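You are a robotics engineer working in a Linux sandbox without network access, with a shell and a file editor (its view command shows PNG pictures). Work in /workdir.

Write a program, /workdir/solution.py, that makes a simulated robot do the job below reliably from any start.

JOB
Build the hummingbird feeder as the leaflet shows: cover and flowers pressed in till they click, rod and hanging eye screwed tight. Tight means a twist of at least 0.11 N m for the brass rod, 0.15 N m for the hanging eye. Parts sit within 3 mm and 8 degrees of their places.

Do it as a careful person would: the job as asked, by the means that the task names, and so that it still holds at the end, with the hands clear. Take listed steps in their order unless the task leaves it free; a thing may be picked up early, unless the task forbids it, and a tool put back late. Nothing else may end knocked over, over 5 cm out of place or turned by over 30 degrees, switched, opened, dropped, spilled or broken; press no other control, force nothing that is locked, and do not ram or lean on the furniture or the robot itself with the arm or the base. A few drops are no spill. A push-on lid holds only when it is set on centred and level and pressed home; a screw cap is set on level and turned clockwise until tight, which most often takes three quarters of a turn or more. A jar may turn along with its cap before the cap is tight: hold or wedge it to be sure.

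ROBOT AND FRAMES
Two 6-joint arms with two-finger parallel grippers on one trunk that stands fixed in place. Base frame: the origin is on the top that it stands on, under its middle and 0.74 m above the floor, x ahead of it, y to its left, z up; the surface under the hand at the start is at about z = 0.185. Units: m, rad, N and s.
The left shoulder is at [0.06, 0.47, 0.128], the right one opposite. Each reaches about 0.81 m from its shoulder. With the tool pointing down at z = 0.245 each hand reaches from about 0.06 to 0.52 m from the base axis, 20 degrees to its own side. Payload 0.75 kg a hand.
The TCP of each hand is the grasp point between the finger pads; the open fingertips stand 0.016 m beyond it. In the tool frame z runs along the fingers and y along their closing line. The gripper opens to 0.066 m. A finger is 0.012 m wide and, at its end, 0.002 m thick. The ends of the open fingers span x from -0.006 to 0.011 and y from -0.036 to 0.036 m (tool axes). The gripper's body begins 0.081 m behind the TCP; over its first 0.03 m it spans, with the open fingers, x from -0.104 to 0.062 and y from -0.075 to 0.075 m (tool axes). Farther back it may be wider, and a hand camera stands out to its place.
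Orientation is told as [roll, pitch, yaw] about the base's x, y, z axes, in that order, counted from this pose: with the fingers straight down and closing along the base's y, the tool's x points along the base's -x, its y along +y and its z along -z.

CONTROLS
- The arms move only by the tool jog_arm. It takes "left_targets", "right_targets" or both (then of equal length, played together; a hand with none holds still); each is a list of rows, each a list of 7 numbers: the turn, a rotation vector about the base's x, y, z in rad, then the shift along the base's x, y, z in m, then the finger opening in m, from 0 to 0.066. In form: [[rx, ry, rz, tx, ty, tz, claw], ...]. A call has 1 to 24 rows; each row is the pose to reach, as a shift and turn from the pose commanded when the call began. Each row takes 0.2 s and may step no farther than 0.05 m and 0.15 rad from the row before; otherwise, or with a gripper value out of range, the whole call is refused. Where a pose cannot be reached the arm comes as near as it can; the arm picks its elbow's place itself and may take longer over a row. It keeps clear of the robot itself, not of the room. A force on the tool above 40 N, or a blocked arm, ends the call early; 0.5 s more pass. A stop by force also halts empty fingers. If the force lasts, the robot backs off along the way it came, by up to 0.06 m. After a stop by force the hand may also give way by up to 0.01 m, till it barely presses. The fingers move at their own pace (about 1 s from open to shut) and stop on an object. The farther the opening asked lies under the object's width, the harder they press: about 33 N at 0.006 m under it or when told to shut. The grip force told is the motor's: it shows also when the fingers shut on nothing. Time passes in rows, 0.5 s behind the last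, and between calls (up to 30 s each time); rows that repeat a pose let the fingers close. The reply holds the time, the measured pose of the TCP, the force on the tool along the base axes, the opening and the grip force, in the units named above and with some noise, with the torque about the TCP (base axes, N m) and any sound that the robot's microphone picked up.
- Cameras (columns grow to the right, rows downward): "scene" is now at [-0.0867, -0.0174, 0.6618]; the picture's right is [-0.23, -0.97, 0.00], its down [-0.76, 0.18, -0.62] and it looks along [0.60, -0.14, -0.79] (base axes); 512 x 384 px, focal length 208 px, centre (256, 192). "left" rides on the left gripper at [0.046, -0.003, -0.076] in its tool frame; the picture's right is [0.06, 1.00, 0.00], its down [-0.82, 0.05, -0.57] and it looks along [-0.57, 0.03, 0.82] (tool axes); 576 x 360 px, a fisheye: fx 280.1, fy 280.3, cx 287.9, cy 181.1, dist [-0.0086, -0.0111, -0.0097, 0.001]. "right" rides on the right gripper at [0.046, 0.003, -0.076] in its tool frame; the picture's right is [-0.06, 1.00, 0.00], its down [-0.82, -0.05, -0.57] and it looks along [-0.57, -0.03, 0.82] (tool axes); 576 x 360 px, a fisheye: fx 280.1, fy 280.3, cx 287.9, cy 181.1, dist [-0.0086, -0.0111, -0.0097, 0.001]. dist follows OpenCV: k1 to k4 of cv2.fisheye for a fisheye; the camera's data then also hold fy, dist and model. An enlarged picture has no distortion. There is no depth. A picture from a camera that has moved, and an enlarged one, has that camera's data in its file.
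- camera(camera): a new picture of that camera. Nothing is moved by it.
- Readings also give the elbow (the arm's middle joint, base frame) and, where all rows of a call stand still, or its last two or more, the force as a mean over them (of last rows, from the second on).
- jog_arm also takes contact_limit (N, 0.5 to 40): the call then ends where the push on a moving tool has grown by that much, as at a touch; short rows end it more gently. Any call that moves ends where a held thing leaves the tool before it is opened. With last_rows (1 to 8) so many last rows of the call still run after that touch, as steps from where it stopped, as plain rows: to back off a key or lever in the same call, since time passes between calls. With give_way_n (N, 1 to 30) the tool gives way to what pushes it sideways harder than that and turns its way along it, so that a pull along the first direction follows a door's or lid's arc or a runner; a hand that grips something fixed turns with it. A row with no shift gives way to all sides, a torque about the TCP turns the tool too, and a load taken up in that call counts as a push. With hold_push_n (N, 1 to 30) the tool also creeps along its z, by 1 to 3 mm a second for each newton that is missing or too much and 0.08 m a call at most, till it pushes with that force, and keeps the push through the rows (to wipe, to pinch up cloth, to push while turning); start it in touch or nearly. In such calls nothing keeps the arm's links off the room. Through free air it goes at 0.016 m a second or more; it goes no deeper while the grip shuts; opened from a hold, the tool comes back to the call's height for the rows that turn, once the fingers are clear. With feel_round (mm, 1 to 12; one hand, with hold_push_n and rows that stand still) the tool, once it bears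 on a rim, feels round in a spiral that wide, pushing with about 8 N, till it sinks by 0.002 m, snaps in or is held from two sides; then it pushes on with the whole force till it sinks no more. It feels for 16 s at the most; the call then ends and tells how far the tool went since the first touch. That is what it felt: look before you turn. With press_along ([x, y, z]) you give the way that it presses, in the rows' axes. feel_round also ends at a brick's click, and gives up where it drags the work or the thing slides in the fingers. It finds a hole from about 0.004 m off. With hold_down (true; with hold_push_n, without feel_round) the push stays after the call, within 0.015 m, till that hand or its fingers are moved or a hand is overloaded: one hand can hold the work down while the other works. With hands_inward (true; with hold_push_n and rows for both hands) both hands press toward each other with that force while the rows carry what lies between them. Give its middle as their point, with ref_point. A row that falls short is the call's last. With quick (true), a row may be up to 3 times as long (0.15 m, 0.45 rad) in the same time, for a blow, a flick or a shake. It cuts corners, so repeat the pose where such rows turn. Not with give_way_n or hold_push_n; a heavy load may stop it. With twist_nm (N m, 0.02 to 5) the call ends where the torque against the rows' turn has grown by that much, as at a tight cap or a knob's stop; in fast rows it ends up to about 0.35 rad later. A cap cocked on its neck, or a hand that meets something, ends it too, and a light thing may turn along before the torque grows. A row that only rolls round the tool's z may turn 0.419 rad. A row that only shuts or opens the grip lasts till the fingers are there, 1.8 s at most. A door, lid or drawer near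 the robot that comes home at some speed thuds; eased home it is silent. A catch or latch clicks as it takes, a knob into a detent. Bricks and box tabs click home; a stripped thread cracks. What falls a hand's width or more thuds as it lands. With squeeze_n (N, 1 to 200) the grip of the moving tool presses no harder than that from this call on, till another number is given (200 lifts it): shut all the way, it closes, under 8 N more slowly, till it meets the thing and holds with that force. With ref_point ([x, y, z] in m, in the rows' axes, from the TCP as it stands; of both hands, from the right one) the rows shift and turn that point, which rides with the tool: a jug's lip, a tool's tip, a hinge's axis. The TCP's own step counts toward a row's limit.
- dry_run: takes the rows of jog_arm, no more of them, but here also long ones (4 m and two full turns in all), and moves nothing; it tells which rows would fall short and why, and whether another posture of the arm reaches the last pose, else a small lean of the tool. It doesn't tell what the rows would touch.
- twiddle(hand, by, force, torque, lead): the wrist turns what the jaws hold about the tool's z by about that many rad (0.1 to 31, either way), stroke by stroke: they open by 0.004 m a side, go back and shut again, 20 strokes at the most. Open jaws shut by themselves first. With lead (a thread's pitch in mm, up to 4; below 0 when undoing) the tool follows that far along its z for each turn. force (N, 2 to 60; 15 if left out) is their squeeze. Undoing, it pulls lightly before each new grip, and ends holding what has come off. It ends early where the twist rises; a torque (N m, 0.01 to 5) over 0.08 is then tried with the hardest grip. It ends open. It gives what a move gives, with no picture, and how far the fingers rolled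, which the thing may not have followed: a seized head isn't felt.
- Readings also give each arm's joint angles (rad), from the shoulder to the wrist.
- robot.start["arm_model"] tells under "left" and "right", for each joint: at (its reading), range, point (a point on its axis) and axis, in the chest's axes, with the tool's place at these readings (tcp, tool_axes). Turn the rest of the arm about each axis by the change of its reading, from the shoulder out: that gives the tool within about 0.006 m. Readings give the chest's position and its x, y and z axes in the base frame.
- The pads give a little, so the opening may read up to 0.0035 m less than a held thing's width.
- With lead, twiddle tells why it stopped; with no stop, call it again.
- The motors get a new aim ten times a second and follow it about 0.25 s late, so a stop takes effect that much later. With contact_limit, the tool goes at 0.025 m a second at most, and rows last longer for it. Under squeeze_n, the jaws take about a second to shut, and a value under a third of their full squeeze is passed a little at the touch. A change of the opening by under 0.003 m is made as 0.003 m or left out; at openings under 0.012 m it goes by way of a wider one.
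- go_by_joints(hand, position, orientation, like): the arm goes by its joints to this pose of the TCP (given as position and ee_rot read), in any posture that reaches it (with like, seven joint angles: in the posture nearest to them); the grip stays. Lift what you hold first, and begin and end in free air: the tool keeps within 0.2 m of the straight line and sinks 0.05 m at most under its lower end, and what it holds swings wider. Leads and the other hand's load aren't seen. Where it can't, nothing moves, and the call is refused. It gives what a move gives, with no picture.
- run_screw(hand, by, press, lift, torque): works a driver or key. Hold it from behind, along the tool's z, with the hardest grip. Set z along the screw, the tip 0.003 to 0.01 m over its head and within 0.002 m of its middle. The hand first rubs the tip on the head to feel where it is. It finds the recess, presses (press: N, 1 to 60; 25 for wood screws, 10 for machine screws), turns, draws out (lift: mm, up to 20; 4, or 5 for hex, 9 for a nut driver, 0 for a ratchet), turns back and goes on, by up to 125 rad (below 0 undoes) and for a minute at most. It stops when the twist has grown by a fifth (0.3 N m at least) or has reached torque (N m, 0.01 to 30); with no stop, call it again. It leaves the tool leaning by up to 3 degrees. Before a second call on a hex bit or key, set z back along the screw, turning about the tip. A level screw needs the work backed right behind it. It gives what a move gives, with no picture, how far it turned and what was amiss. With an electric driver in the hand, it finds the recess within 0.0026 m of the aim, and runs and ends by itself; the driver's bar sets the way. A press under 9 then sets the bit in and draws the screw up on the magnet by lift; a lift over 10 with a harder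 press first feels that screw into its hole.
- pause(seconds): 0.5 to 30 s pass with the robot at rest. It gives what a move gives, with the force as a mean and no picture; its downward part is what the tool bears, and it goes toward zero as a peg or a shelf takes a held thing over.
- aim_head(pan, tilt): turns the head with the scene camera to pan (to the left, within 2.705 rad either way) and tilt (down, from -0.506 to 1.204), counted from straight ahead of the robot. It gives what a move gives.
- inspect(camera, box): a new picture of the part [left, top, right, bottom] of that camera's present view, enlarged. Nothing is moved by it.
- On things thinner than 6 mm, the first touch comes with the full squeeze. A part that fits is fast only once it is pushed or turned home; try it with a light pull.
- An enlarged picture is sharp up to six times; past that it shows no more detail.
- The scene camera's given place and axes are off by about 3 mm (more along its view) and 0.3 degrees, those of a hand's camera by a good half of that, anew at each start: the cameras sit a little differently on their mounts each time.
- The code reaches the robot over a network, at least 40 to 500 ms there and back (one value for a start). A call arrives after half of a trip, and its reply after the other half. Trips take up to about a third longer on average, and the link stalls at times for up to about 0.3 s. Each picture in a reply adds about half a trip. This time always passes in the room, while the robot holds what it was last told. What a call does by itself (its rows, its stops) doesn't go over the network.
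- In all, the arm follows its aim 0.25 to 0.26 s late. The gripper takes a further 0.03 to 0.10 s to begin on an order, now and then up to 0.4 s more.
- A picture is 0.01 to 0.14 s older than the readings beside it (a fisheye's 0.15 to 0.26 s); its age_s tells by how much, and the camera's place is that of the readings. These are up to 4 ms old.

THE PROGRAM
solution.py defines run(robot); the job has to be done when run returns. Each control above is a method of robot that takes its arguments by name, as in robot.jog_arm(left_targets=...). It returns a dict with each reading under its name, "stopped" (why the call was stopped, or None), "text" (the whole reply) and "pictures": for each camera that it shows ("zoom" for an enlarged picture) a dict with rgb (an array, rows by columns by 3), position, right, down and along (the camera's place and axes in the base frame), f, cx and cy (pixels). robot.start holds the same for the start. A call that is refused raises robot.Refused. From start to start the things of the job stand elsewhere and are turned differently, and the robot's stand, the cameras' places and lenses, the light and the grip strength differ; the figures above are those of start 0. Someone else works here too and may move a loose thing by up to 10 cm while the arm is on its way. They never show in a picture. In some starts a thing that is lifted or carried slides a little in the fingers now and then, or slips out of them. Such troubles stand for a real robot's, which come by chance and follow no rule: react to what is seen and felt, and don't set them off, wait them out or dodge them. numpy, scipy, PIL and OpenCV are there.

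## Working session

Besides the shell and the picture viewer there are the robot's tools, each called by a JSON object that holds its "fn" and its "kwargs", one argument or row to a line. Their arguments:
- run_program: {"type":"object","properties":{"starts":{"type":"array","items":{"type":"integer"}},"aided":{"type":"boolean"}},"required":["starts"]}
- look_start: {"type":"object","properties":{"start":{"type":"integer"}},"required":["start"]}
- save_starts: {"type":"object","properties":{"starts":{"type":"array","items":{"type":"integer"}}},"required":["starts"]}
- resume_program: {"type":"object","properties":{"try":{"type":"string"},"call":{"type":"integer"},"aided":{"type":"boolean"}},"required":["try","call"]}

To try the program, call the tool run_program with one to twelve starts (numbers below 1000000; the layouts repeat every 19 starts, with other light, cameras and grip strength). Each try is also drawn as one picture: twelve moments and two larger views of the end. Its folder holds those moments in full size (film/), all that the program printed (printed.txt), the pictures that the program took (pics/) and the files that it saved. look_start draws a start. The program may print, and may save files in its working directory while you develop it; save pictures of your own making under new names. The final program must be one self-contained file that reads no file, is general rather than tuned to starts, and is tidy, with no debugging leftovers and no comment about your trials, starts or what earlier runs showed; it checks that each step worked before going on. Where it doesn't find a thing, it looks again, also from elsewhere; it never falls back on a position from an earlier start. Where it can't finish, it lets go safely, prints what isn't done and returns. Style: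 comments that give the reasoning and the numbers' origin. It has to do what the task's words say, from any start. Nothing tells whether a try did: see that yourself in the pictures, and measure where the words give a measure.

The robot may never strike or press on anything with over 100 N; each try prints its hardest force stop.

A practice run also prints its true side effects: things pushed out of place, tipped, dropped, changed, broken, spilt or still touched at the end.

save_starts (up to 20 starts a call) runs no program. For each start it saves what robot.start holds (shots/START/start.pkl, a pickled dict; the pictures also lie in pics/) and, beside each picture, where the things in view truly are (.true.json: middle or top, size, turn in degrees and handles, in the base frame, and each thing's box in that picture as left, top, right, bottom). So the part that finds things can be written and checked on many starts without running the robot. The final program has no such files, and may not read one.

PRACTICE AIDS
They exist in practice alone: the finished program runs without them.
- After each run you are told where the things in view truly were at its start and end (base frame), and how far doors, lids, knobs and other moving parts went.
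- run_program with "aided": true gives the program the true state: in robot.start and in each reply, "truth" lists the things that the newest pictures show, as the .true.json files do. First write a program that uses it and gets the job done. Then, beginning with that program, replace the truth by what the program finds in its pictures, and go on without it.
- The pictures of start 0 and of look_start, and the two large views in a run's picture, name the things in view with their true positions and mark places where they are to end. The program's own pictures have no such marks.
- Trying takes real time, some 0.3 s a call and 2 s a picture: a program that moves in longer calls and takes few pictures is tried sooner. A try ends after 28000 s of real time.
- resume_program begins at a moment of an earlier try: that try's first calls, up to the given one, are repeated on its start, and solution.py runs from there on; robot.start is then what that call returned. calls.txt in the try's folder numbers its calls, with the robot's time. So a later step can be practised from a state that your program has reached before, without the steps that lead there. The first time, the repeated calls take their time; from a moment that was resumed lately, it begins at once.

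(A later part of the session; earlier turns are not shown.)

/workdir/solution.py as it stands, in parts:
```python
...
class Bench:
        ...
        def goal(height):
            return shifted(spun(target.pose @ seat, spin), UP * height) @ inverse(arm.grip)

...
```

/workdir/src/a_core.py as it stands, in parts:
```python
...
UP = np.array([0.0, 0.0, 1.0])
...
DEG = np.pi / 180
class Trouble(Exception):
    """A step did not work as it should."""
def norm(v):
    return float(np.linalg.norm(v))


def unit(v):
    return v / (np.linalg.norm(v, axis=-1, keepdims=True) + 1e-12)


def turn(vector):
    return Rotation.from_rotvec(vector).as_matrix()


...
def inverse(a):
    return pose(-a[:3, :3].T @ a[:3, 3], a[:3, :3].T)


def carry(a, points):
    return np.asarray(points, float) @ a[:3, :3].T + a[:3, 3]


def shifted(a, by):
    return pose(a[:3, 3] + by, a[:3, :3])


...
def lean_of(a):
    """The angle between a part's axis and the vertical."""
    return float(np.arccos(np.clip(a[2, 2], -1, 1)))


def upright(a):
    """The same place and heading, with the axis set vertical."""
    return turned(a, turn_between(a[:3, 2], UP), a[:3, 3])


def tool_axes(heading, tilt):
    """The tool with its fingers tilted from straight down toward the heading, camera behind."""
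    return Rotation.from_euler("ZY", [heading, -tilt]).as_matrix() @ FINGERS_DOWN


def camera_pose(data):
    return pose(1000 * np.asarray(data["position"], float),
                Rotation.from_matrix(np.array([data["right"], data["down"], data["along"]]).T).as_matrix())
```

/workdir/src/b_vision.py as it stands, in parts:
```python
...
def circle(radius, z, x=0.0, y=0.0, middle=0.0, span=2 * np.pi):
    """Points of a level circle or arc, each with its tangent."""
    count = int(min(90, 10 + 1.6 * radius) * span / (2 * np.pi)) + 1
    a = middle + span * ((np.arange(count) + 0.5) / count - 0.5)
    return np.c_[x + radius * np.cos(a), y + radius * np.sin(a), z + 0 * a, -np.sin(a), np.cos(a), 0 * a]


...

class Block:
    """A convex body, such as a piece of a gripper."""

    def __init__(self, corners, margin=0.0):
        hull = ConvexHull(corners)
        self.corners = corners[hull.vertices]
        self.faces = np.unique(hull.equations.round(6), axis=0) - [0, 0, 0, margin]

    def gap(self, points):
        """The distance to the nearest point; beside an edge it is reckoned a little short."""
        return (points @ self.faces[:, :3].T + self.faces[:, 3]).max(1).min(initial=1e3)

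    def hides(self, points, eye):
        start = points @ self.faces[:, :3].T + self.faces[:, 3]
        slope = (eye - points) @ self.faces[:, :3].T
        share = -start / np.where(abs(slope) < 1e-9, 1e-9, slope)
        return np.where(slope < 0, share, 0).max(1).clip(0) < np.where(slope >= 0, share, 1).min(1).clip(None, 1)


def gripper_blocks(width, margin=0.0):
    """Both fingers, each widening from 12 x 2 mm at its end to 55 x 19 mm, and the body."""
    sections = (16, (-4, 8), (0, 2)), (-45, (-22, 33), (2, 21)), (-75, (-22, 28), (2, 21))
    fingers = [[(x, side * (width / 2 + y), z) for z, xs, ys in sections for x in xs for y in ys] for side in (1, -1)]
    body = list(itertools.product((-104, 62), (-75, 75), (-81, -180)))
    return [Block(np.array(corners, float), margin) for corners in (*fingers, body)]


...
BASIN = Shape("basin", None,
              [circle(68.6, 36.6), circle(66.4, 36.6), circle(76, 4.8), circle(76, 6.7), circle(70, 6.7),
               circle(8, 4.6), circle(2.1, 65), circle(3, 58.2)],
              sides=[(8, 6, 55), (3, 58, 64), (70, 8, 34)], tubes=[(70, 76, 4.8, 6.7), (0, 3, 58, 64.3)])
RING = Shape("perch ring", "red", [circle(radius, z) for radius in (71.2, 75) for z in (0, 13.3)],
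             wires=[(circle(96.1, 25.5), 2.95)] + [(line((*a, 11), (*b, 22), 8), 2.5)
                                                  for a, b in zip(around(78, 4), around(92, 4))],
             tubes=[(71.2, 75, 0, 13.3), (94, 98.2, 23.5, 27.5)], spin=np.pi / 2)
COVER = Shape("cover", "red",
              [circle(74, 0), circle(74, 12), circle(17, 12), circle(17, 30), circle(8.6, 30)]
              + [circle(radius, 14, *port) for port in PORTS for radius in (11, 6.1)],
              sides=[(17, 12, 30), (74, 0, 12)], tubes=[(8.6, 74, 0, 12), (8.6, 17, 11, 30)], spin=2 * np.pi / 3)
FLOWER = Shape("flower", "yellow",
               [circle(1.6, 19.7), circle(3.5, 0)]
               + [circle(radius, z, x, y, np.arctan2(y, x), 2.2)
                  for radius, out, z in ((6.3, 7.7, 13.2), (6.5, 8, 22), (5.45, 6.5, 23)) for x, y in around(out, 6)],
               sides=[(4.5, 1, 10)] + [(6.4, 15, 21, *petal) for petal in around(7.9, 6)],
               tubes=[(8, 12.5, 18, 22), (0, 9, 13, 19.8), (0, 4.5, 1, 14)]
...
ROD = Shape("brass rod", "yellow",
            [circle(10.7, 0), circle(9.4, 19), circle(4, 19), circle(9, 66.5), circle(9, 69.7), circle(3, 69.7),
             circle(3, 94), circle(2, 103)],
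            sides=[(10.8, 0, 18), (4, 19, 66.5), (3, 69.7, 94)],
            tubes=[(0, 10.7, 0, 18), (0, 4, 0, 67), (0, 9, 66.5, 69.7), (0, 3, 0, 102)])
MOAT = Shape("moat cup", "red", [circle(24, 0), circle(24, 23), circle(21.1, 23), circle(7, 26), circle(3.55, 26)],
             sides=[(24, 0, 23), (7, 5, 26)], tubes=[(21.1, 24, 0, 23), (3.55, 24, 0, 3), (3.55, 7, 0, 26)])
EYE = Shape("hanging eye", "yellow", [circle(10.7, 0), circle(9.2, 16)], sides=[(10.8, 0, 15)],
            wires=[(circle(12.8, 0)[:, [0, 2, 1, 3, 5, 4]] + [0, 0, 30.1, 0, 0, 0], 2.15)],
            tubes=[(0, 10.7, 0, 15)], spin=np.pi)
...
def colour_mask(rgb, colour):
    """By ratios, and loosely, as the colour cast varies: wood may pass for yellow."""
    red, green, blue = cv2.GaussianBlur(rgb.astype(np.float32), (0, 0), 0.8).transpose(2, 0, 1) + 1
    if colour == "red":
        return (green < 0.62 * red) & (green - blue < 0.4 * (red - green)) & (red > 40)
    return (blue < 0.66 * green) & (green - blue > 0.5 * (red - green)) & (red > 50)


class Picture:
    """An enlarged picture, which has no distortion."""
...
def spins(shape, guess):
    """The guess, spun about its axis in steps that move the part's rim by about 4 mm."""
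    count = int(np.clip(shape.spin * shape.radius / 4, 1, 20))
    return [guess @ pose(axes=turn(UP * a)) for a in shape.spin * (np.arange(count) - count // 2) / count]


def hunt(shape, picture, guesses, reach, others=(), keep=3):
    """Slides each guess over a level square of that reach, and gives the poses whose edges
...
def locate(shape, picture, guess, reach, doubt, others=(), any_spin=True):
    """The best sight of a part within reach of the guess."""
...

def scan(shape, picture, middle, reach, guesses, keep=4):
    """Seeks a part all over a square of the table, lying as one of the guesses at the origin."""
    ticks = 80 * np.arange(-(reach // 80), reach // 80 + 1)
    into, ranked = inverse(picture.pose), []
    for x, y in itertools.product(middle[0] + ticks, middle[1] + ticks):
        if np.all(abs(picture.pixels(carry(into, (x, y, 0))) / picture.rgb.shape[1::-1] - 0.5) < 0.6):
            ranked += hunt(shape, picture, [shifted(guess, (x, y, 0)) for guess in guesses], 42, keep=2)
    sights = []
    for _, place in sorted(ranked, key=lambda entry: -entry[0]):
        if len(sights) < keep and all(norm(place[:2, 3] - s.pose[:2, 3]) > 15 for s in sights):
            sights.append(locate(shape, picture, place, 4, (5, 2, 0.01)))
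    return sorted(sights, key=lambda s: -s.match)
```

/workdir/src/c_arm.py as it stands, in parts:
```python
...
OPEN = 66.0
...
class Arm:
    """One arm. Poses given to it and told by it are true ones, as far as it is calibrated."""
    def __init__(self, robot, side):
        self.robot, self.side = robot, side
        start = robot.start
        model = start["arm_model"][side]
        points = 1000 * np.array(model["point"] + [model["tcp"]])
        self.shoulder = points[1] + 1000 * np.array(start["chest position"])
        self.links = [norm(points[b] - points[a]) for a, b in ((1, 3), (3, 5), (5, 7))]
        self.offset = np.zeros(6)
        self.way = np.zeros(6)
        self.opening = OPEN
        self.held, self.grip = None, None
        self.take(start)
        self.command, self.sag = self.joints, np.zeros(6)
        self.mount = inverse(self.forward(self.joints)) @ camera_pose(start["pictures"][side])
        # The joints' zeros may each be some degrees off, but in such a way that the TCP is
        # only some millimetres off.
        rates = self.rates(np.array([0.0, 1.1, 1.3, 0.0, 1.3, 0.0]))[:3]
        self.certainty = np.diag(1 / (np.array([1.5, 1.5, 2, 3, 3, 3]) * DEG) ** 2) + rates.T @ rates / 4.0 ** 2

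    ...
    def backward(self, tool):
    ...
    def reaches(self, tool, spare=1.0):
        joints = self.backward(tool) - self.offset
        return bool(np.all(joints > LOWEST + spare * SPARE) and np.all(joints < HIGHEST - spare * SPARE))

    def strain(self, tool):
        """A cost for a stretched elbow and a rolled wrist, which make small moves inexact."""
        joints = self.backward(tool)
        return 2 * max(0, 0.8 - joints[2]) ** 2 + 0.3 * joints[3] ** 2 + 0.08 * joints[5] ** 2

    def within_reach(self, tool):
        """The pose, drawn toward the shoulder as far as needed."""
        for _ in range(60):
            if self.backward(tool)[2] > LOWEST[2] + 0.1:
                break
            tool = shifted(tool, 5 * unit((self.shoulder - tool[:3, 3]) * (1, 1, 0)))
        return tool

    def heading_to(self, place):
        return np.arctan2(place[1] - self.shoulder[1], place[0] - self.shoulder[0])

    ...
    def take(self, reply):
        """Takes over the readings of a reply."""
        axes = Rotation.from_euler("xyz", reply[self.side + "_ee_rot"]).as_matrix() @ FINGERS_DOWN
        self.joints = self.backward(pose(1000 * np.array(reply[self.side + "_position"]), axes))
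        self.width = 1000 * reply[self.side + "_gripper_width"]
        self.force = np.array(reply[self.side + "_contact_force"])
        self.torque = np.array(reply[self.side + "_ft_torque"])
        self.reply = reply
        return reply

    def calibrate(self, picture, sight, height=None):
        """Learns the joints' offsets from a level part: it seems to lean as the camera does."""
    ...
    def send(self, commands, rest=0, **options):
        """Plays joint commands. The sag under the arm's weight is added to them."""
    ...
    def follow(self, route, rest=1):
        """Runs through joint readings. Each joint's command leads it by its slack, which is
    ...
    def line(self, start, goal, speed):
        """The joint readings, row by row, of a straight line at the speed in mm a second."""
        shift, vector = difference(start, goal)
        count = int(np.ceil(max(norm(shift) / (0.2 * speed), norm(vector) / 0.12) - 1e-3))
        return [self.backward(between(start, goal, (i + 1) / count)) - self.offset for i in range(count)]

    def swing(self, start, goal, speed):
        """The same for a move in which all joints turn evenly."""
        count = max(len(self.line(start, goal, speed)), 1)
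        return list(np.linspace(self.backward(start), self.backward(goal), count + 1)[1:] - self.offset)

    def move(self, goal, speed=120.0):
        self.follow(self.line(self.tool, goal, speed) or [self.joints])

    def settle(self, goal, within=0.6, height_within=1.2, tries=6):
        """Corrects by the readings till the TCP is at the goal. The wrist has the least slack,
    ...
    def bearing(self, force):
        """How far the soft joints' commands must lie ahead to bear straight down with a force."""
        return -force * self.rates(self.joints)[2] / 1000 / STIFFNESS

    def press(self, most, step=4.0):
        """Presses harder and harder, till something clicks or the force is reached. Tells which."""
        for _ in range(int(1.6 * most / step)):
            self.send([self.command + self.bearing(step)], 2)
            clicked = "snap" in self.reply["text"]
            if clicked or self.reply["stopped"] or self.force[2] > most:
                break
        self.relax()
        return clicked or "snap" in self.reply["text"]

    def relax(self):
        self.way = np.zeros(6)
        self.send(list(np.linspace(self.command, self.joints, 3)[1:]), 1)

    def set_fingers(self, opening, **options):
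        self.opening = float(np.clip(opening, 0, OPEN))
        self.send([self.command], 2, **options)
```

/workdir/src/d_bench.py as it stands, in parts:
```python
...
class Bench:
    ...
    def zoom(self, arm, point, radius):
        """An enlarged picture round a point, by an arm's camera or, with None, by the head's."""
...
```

```bash
cd /workdir && cat runs/025_start0/printed.txt | head -22
```

```text
tilt 0.0
 [199] look brass rod by right m0.75 s0.94 at [ 585.8 -336.2    4.1] moved [-0.5 -0.8 -0.2] [-0.   0.2  0. ]
   204 grasped [ 585.7 -336.    30.4] [ 0.2 -0.4] F [ 1. -0.  6.] Tz 0.05 roll -0.015 w 20.9 | 589 -336 6 y90.0 t0
 [206] check_grip brass rod by right m0.82 s0.73 at [ 585.5 -335.8   25.8] moved [0.2 0.3 0.8] [ 0.1  0.1 -0. ]
 [209] check_grip brass rod by right m0.69 s0.65 at [ 420.  -328.7   96.2] moved [ 0. -0. -0.] [-0. -0. -0.]
 [209] bring cover by right m0.93 s0.37 at [ 420.1 -328.8   33.4] moved [-0.5 -0.1 -0.2] [-0.   0.1 -1.4]
   210 entry [ 419.7 -328.    99.5] [ 0.3 -0.2] F [ 2. -0.  6.] Tz 0.07 roll 0.135 w 20.9 | 422 -327 72 y89.0 t0 | 423 -328 33 y48.0 t0
== entry at call 210
[-0.1  1.2 -0.3  0.  -0.  -0.2]
   212 bear [ 419.8 -328.5   95.7] [ 0.4 -0.3] F [-4. -2.  8.] Tz -0.05 roll 0.132 w 20.9 | 423 -327 70 y89.0 t0 | 423 -327 33 y48.0 t0
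   213 turn 0.41 [ 420.2 -328.4   95.3] [ 0.5 -0.2] F [3. 3. 8.] Tz 0.15 roll 2.733 w 20.9 | 422 -327 68 y-60.0 t0 | 422 -327 33 y48.0 t0
 [217] look brass rod by right m0.58 s0.86 at [ 419.8 -327.5   69.1] moved [-0.9  1.2 -0.2] [ 0.6  0.5 -0. ]
== s0 at call 219
   220 bear [ 420.1 -328.8   96.3] [-0.3 -0.1] F [-2.  1.  8.] Tz 0.01 roll -2.755 w 21.1 | 422 -327 68 y-60.0 t0 | 422 -327 33 y48.0 t0
   221 turn 1.29 [ 419.9 -328.8   95. ] [-0.5 -0.1] F [ 7.  3. 11.] Tz 0.18 roll 2.741 w 21.1 | 422 -328 68 y-15.0 t0 | 422 -328 33 y47.0 t0
 [225] look brass rod by right m0.62 s0.86 at [ 419.3 -327.7   68.4] moved [-1.3  0.9 -0.8] [ 0.6  0.5 -0. ]
== s1 at call 229
   230 bear [ 417.8 -328.6   96.4] [0.2 0.1] F [ 6.  3. 16.] Tz 0.07 roll -2.737 w 20.4 | 422 -327 68 y-15.0 t0 | 422 -327 33 y47.0 t0
   231 turn 2.16 [ 417.7 -330.6   95.3] [-0.1  0. ] F [ 5.  1. 16.] Tz 0.16 roll 2.741 w 20.4 | 421 -328 68 y30.0 t0 | 421 -328 33 y47.0 t0
 [235] look brass rod by right m0.66 s0.92 at [ 418.2 -328.2   67.7] moved [-2.5  0.5 -1.5] [ 0.6  0.9 -0.1]
== s2 at call 242
   243 bear [ 417.8 -329.4   96.2] [ 0.7 -0.2] F [ 8.  2. 14.] Tz 0.07 roll -2.723 w 20.9 | 421 -328 68 y29.0 t0 | 421 -328 33 y47.0 t0
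```

```bash
cd /workdir
python3 - <<'E'
import cv2,numpy as np,glob
fs=sorted(glob.glob('shots/4/pics/*.png'));print(fs)
ims=[cv2.imread(f) for f in fs]+[cv2.imread(f) for f in sorted(glob.glob('runs/010_start4/pics/*zoom.png'))[1:2]]+[cv2.imread(sorted(glob.glob('runs/010_start4/film/*'))[0])]
ims=[cv2.resize(i,(int(i.shape[1]*450/i.shape[0]),450)) for i in ims]
a=np.hstack(ims[:2]);b=np.hstack(ims[2:]);w=max(a.shape[1],b.shape[1])
cv2.imwrite('tmp/a.png',np.vstack([cv2.copyMakeBorder(i,0,0,0,w-i.shape[1],0) for i in (a,b)]))
E
```

```text
['shots/4/pics/000_left.png', 'shots/4/pics/000_right.png', 'shots/4/pics/000_scene.png']
```

View /workdir/tmp/a.png

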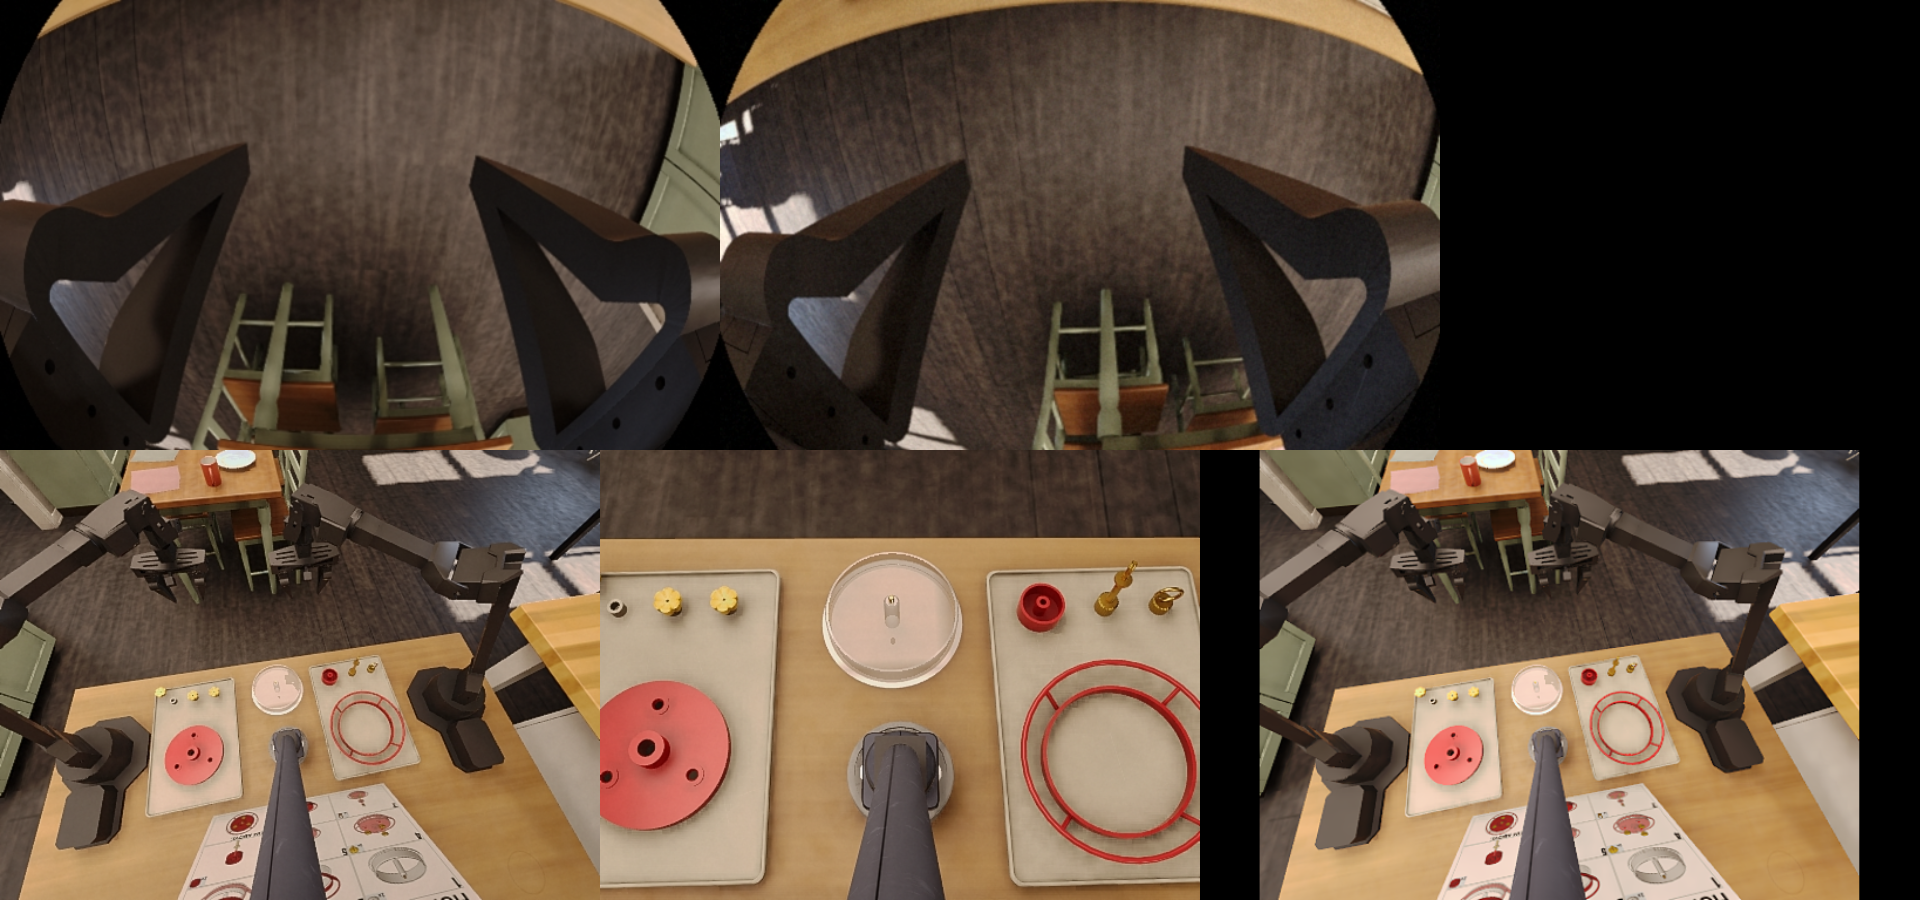

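```bash
cd /workdir && python3 - <<'E'
p='src/b_vision.py';t=open(p).read()
t=t.replace('''class Block:
''','''class Group:
    """Parts that are fast to one another, seen as one shape in the frame of the first."""

    def __init__(self, members):
        self.members, first = members, members[0][0]
        self.name, self.colour, self.spin = first.name, None, first.spin
        self.radius, self.middle, self.size = first.radius, first.middle, first.size

    def edges(self, eye):
        found = [(local, shape.edges(carry(inverse(local), eye))) for shape, local in self.members]
        return np.vstack([np.c_[carry(local, edges[:, :3]), edges[:, 3:] @ local[:3, :3].T] for local, edges in found])

    def hides(self, points, eye):
        return np.any([shape.hides(carry(inverse(local), points), carry(inverse(local), eye))
                       for shape, local in self.members], axis=0)


class Block:
''')
open(p,'w').write(t)

p='src/c_arm.py';t=open(p).read()
t=t.replace('''        self.reply = reply
        return reply
''','''        self.clicked |= "snap" in reply["text"]
        self.reply = reply
''').replace("        self.held, self.grip = None, None\n","        self.held, self.grip, self.clicked = None, None, False\n")
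a=t.index('    def press(self');b=t.index('    def relax(self')
t=t[:a]+'''    def press(self, most, step=4.0):
        """Presses harder and harder, till something clicks or the force is reached."""
        for _ in range(int(1.6 * most / step)):
            if self.clicked or self.force[2] > most or self.send([self.command + self.bearing(step)], 2)["stopped"]:
                break

    def roll(self, to, step=0.39, sink=0.0, **options):
        """Turns the wrist alone, by steps of so many rad a row, sinking that many mm a turn."""
        by = to - self.command[5]
        change = np.linalg.solve(self.rates(self.joints), [0, 0, -sink * by / (2 * np.pi), 0, 0, 0])
        change[5] = by
        self.send(list(self.command + np.outer(np.linspace(0, 1, int(abs(by) / step) + 2)[1:], change)), 1, **options)

'''+t[b:]
open(p,'w').write(t)
E
cat > src/d_bench.py <<'E'


# ----------------------------------------------------------------------------------------------
# The bench: what lies where, how to look at it, and how to move and grip among it.
# ----------------------------------------------------------------------------------------------

# For each part: the width that the fingers shut on, and how high above its foot their ends are.
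# The rod's 12 mm keep its top 6 mm short of the gripper's body.
HOLDS = {BASIN: (16, 39), RING: (6, 16), COVER: (34, 16.5), FLOWER: (27, 13), ROD: (22, 12), MOAT: (48, 9), EYE: (22, 5)}
# How far a part leans when it has fallen over, from the two rims that it then rests on, and how
# high its foot is then.
FALLEN = {FLOWER: [(53 * DEG, 3)], ROD: [(91.5 * DEG, 11)], EYE: [(90 * DEG, 11)], MOAT: [(90 * DEG, 24)]}
SURE = 0.62  # Parts match by 0.7 to 0.95, other things by under 0.6.
TRAY = 5.0  # The trays' floors lie this far above the table.


class Part:
    """A part stands by itself, or rides on a base and is then placed in that one's frame."""

    def __init__(self, shape, place):
        self.shape, self.base, self.local, self.fast = shape, None, place, False

    @property
    def pose(self):
        return self.base.pose @ self.local if self.base else self.local

    @pose.setter
    def pose(self, place):
        self.local = inverse(self.base.pose) @ place if self.base else place

    @property
    def place(self):
        return self.pose[:3, 3]

    @property
    def middle(self):
        return carry(self.pose, self.shape.middle)

    def ride(self, base, seat, fast=False):
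        """Puts the part on its seat in the base's frame, with the spin that it has."""
        self.local = pose(seat, upright(inverse(base.pose) @ self.pose)[:3, :3])
        self.base, self.fast = base, fast


def backed(tool, by):
    return shifted(tool, -by * tool[:3, 2])


def spun(a, angle):
    return a @ pose(axes=turn(UP * angle))


def at_rest(a):
    """A part that stands is level, whatever the camera's small errors make of it."""
    return upright(a) if lean_of(a) < 12 * DEG else a


def holds(shape):
    """Ways to hold a part: a cost, and the tool's pose in the part's frame."""
    for tilt, degrees in itertools.product(np.arange(0, 61, 7.5) * DEG, range(0, 360, 15)):
        # The pads touch 4 mm from their ends, which is 12 mm beyond the TCP. A tilted finger
        # has a corner lower than that, so it grips higher.
        height, a = HOLDS[shape][1] + 4 + 4 * np.sin(tilt), degrees * DEG
        if shape is RING and degrees % 90 == 45 and tilt < 0.3:
            for side in (1, -1):
                yield tilt, backed(pose((96.1 * np.cos(a), 96.1 * np.sin(a), height), tool_axes(a + side * np.pi / 2, tilt)), 12)
        elif shape is not RING and not (shape is EYE and degrees % 180):
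            # Between its petals a flower has two of them on each finger, and can't rock.
            yield tilt + 0.5 * (shape is FLOWER and degrees % 60 != 0), backed(pose((0, 0, height), tool_axes(a, tilt)), 12)


def lying(shape):
    """The poses of a part that has fallen over at the origin."""
    return [pose((0, 0, TRAY + height), Rotation.from_euler("ZY", [heading, lean]).as_matrix())
            for lean, height in FALLEN.get(shape, ()) for heading in np.linspace(0, 2 * np.pi, int(shape.size) // 2 + 8, False)]


class Bench:
    def __init__(self, robot):
        self.robot = robot
        self.arms = Arm(robot, "left"), Arm(robot, "right")
        self.head = robot.start["pictures"]["scene"]
        self.parts = []
        self.middle, self.near_edge = None, -1e3
        # The head's pole stands on the origin, on a foot of 55 mm radius.
        top = camera_pose(self.head)[:3, 3]
        self.pole = np.vstack([circle(55, 40)[::4, :3]] + [circle(30, 0)[::5, :3] + top * z / top[2] for z in range(50, 400, 25)])

    def part(self, shape):
        return next(part for part in self.parts if part.shape is shape)

    # ---- Looking ----

    def zoom(self, arm, point, radius):
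        """An enlarged picture round a point, by an arm's camera or, with None, by the head's."""
        data = self.robot.start["pictures"][arm.side] if arm else self.head
        local = carry(inverse(arm.tool @ arm.mount if arm else camera_pose(data)), point)
        # Under 60 mm of radius, a millimetre would be more pixels than a fit can bridge.
        angle, wide = np.arccos(local[2] / norm(local)), np.arctan(max(radius, 60) / norm(local))
        # A fisheye's pixels go with the angle off its axis, a plain camera's with the tangent.
        off, half = (angle, wide) if arm else (np.tan(min(angle, 1.3)), wide / np.cos(min(angle, 1.0)) ** 1.5)
        size = np.array(np.shape(data["rgb"])[1::-1])
        side = int(np.clip(2 * data["f"] * half, 96, size.min()))
        corner = np.clip([data["cx"], data["cy"]] + data["f"] * off * unit(local[:2]) - side / 2, 0, size - side)
        box = [int(v) + extra for extra in (0, side) for v in corner]
        data = self.robot.inspect(camera=arm.side if arm else "scene", box=box)["pictures"]["zoom"]
        picture = Picture(data, arm, [])
        if arm:
            arm.joints = picture.joints
            picture.screens = [(block, arm.mount) for block in gripper_blocks(arm.width, 1.5)[:2]]
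        else:
            picture.screens = [(block, inverse(hand.tool) @ picture.pose)
                               for hand in self.arms for block in gripper_blocks(hand.width, 5)]
        return picture

    def measure(self, part, picture, reach, doubt, any_spin=False):
        """The sight of a part, with all that is fast to it, near where it is thought to be."""
        members = [other for other in self.parts if other.base is part and other.fast]
        shape = Group([(part.shape, np.eye(4))] + [(m.shape, m.local) for m in members]) if members else part.shape
        others = [(other.shape, other.pose) for other in self.parts
                  if other is not part and other not in members and norm(other.place - part.place) < 200]
        sight = locate(shape, picture, part.pose, reach, doubt, others, any_spin)
        if sight.match < SURE:
            raise Trouble(f"the {part.shape.name} isn't where it should be")
        return sight

    def look(self, arm, part, reach, any_spin=False):
        """Measures a part that is at rest, with a hand's camera."""
        picture = self.zoom(arm, part.middle, 1.1 * part.shape.size + reach)
        rates = arm.rates(picture.joints)[3:5]
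        lean = np.sqrt(np.trace(rates @ np.linalg.solve(arm.certainty, rates.T))) + 0.005
        doubt = reach, 3 + 100 * lean, lean + 0.15 * (lean_of(part.pose) > 0.1)
        sight = self.measure(part, picture, reach, doubt, any_spin)
        if part.shape.radius > 50:
            arm.calibrate(picture, sight)
        part.pose = at_rest(sight.pose)
        return sight

    def aim_head(self, point):
        way = point - camera_pose(self.head)[:3, 3]
        self.robot.aim_head(pan=0.0, tilt=float(min(np.arctan2(-way[2], way[0]), 1.2)))
        self.head = self.robot.camera(camera="scene")["pictures"]["scene"]

    def find_middle(self):
        """The red parts show even in the wide picture, and tell how far ahead the work lies."""
        self.aim_head(np.array([350.0, 0, 0]))
        camera = camera_pose(self.head)
        rows, columns = np.nonzero(colour_mask(np.asarray(self.head["rgb"]), "red"))
        rays = np.c_[columns - self.head["cx"], rows - self.head["cy"], np.full(len(rows), self.head["f"])] @ camera[:3, :3].T
        rays = rays[rays[:, 2] < -1]
        spots = camera[:3, 3] + rays * ((15 - camera[2, 3]) / rays[:, 2:])
        spots = spots[(abs(spots[:, 0] - 300) < 450) & (abs(spots[:, 1]) < 550)]
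        if not len(spots):
            raise Trouble("no red part is in view")
        self.middle = np.array([np.median(spots[:, 0]) + 70, 0, 0])
        self.aim_head(self.middle)

    def search(self, views, missing, fallen):
        """Seeks the missing shapes in these pictures, each with the square that it covers."""
        for shape in sorted(set(missing), key=lambda shape: -shape.size):
            guesses = lying(shape) if fallen else spins(shape, pose((0, 0, TRAY - 1)))[::2 if shape is EYE else 99]
            others = [(part.shape, part.pose) for part in self.parts]
            sights = [sight for picture, middle, reach in views
                      for sight in scan(shape, picture, middle, reach, guesses, others, missing.count(shape) + 1)]
            for sight in sorted(sights, key=lambda s: -s.match * s.shown ** 0.2):
                if (shape in missing and sight.match > SURE and sight.shown > 0.3
                        and all(norm(part.place - sight.pose[:3, 3]) > 24 for part in self.parts)):
                    self.parts.append(Part(shape, at_rest(sight.pose)))
                    missing.remove(shape)

    def survey(self, missing):
        """Finds these shapes with the head's camera or, failing that, with the hands'."""
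        spots = [self.middle + (0, y, 0) for y in (-270, 0, 270)]
        views = [(self.zoom(None, spot, 210), spot, 250) for spot in spots]
        for fallen in (False, True):
            self.search(views, missing, fallen)
        if missing:
            raise Trouble("can't find the " + ", ".join(shape.name for shape in missing))

    # ---- Moving ----

    def clearance(self, arm, tools, width, without=()):
        """The least gap between the gripper, with what it holds, and all else, over these poses."""
        load = [part for part in self.parts if arm.held and arm.held in (part, part.base)]
        blocks = gripper_blocks(width) + [Block(carry(arm.grip @ inverse(arm.held.pose) @ part.pose, part.shape.hull))
                                          for part in load]
        corners = np.vstack([block.corners for block in blocks])
        points = np.vstack([self.pole] + [carry(part.pose, part.shape.points[::2]) for part in self.parts
                                          if part not in load and part not in without])
        head, least = camera_pose(self.head)[:3, 3], 1e3
        for tool in tools:
            local = carry(inverse(tool), points)
            x, _, z = carry(tool, corners).T
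            # The leaflet stands under the head's line of sight to the near edge of the parts.
            leaflet = x - self.near_edge - (head[0] - self.near_edge) * z / head[2]
            least = min(least, z.min() - TRAY, leaflet[z < 290].min(initial=1e3), *(block.gap(local) for block in blocks))
        return least

    def travel(self, arm, goal, speed=170.0):
        """Goes up, across and down, no higher than it takes to pass 15 mm clear of everything."""
        start = arm.tool
        for height in min(start[2, 3], goal[2, 3]) + np.arange(0, 330, 15):
            ends = [arm.within_reach(shifted(end, UP * max(0, height - end[2, 3]))) for end in (start, goal)]
            across = np.linspace(*(arm.backward(end) for end in ends), 16)
            if self.clearance(arm, map(arm.forward, across), arm.width) > 15:
                break
        else:
            raise Trouble(f"the {arm.side} arm has no free way")
        arm.follow(arm.line(start, ends[0], speed) + arm.swing(*ends, speed) + arm.line(ends[1], goal, speed))

    def park(self, arm):
        """Out of the head's view and of the other arm's way."""
        place = arm.shoulder * (1, 0.96, 0) + (270, 0, 260)
        if norm(arm.tool[:3, 3] - place) > 40:
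            self.travel(arm, pose(place, tool_axes(arm.heading_to(place), 0.2)), 220)

    def view(self, arm, part):
        """Takes a hand's camera to where it has the part in the open space before the fingers."""
        distance = max(140, 2.7 * part.shape.size)
        for further, aside, tilt in itertools.product((0, 40, 80), (0, 0.6, -0.6, 1.2, -1.2), (0, 0.2, 0.4, 0.6, 0.8, 1.0)):
            axes = tool_axes(arm.heading_to(part.place) + aside, tilt)
            # 30 degrees off the tool's z, the part is about in the middle of the picture.
            local = arm.mount[:3, 3] + (distance + further) * np.array([-0.5, 0, 0.866])
            tool = pose(part.middle - axes @ local, axes)
            if arm.reaches(tool) and self.clearance(arm, [tool], OPEN) > 22:
                self.travel(arm, tool)
                if arm.opening < OPEN:
                    arm.set_fingers(OPEN)
                return self.look(arm, part, 25, any_spin=True)
        raise Trouble(f"the {arm.side} hand can't get to the {part.shape.name}")

    # ---- Gripping ----

    def placing(self, arm, seat, hold, rise, without):
        """The best spin of a seat for this hold, and its cost. It must be reached from above too."""
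        tools = [(angle, spun(seat, angle) @ hold) for angle in np.arange(0, 360, 15) * DEG]
        for cost, angle in sorted((arm.strain(tool), angle) for angle, tool in tools
                                  if arm.reaches(tool) and arm.reaches(shifted(tool, UP * rise), 0.5)):
            if self.clearance(arm, [spun(seat, angle) @ hold], arm.width if arm.held else 44, without) > 3 or arm.held:
                return cost, angle
        return np.inf, None

    def plan_hold(self, arm, part, seat, rise, without=()):
        """The easiest hold with which the part can be both taken and put on its seat."""
        width, best = min(HOLDS[part.shape][0] + 16, OPEN), (np.inf, None)
        options = [(cost + arm.strain(part.pose @ hold), hold) for cost, hold in holds(part.shape) if arm.reaches(part.pose @ hold)]
        for cost, hold in sorted(options, key=lambda option: option[0]):
            tool = part.pose @ hold
            if cost < best[0] and self.clearance(arm, [tool, backed(tool, 20)], width, [part]) > 2:
                best = min(best, (cost + self.placing(arm, seat, hold, rise, [part, *without])[0], hold), key=lambda b: b[0])
        if best[1] is None:
            raise Trouble(f"the {arm.side} hand has no way to hold the {part.shape.name}")
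        return best[1]

    def grasp(self, arm, part, hold):
        width = HOLDS[part.shape][0]
        self.travel(arm, shifted(part.pose @ hold, UP * 30))
        self.look(arm, part, 8)
        arm.opening = min(width + 18, OPEN)
        arm.settle(shifted(part.pose @ hold, UP * 30), 1.5, 5, 2)
        arm.move(part.pose @ hold, 40)
        arm.settle(part.pose @ hold)
        arm.held, arm.grip = part, inverse(arm.tool) @ part.pose
        arm.set_fingers(0)
        if abs(arm.width - width) > 4.5:
            raise Trouble(f"the fingers didn't shut on the {part.shape.name}")

    def lift(self, arm, by=30):
        arm.move(arm.within_reach(shifted(arm.tool, UP * by)), 50)
        self.check_grip(arm)

    def check_grip(self, arm, picture=None):
        """Measures how the part sits in the fingers now."""
        part = arm.held
        picture = picture or self.zoom(arm, carry(arm.tool @ arm.grip, part.shape.middle), 1.2 * part.shape.size + 8)
        part.pose = picture.tool @ arm.grip
        sight = self.measure(part, picture, 8, (4, 4, 0.08))
        arm.grip, part.pose = arm.mount @ sight.local, sight.pose

    def release(self, arm):
        arm.relax()
        arm.held.pose, arm.held = at_rest(arm.tool @ arm.grip), None
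        arm.set_fingers(arm.width + 16)
E
python3 - <<'E'
p='/workdir/src/b_vision.py';t=open(p).read()
t=t.replace("def scan(shape, picture, middle, reach, guesses, keep=4):","def scan(shape, picture, middle, reach, guesses, others, keep):")
t=t.replace("ranked += hunt(shape, picture, [shifted(guess, (x, y, 0)) for guess in guesses], 42, keep=2)","ranked += hunt(shape, picture, [shifted(guess, (x, y, 0)) for guess in guesses], 42, keep=2) if guesses else []")
t=t.replace("sights.append(locate(shape, picture, place, 4, (5, 2, 0.01)))","sights.append(locate(shape, picture, place, 4, (5, 2, 0.01 + 0.1 * (lean_of(place) > 0.1)), others))")
open(p,'w').write(t)
E
```

```text
(no output)
```

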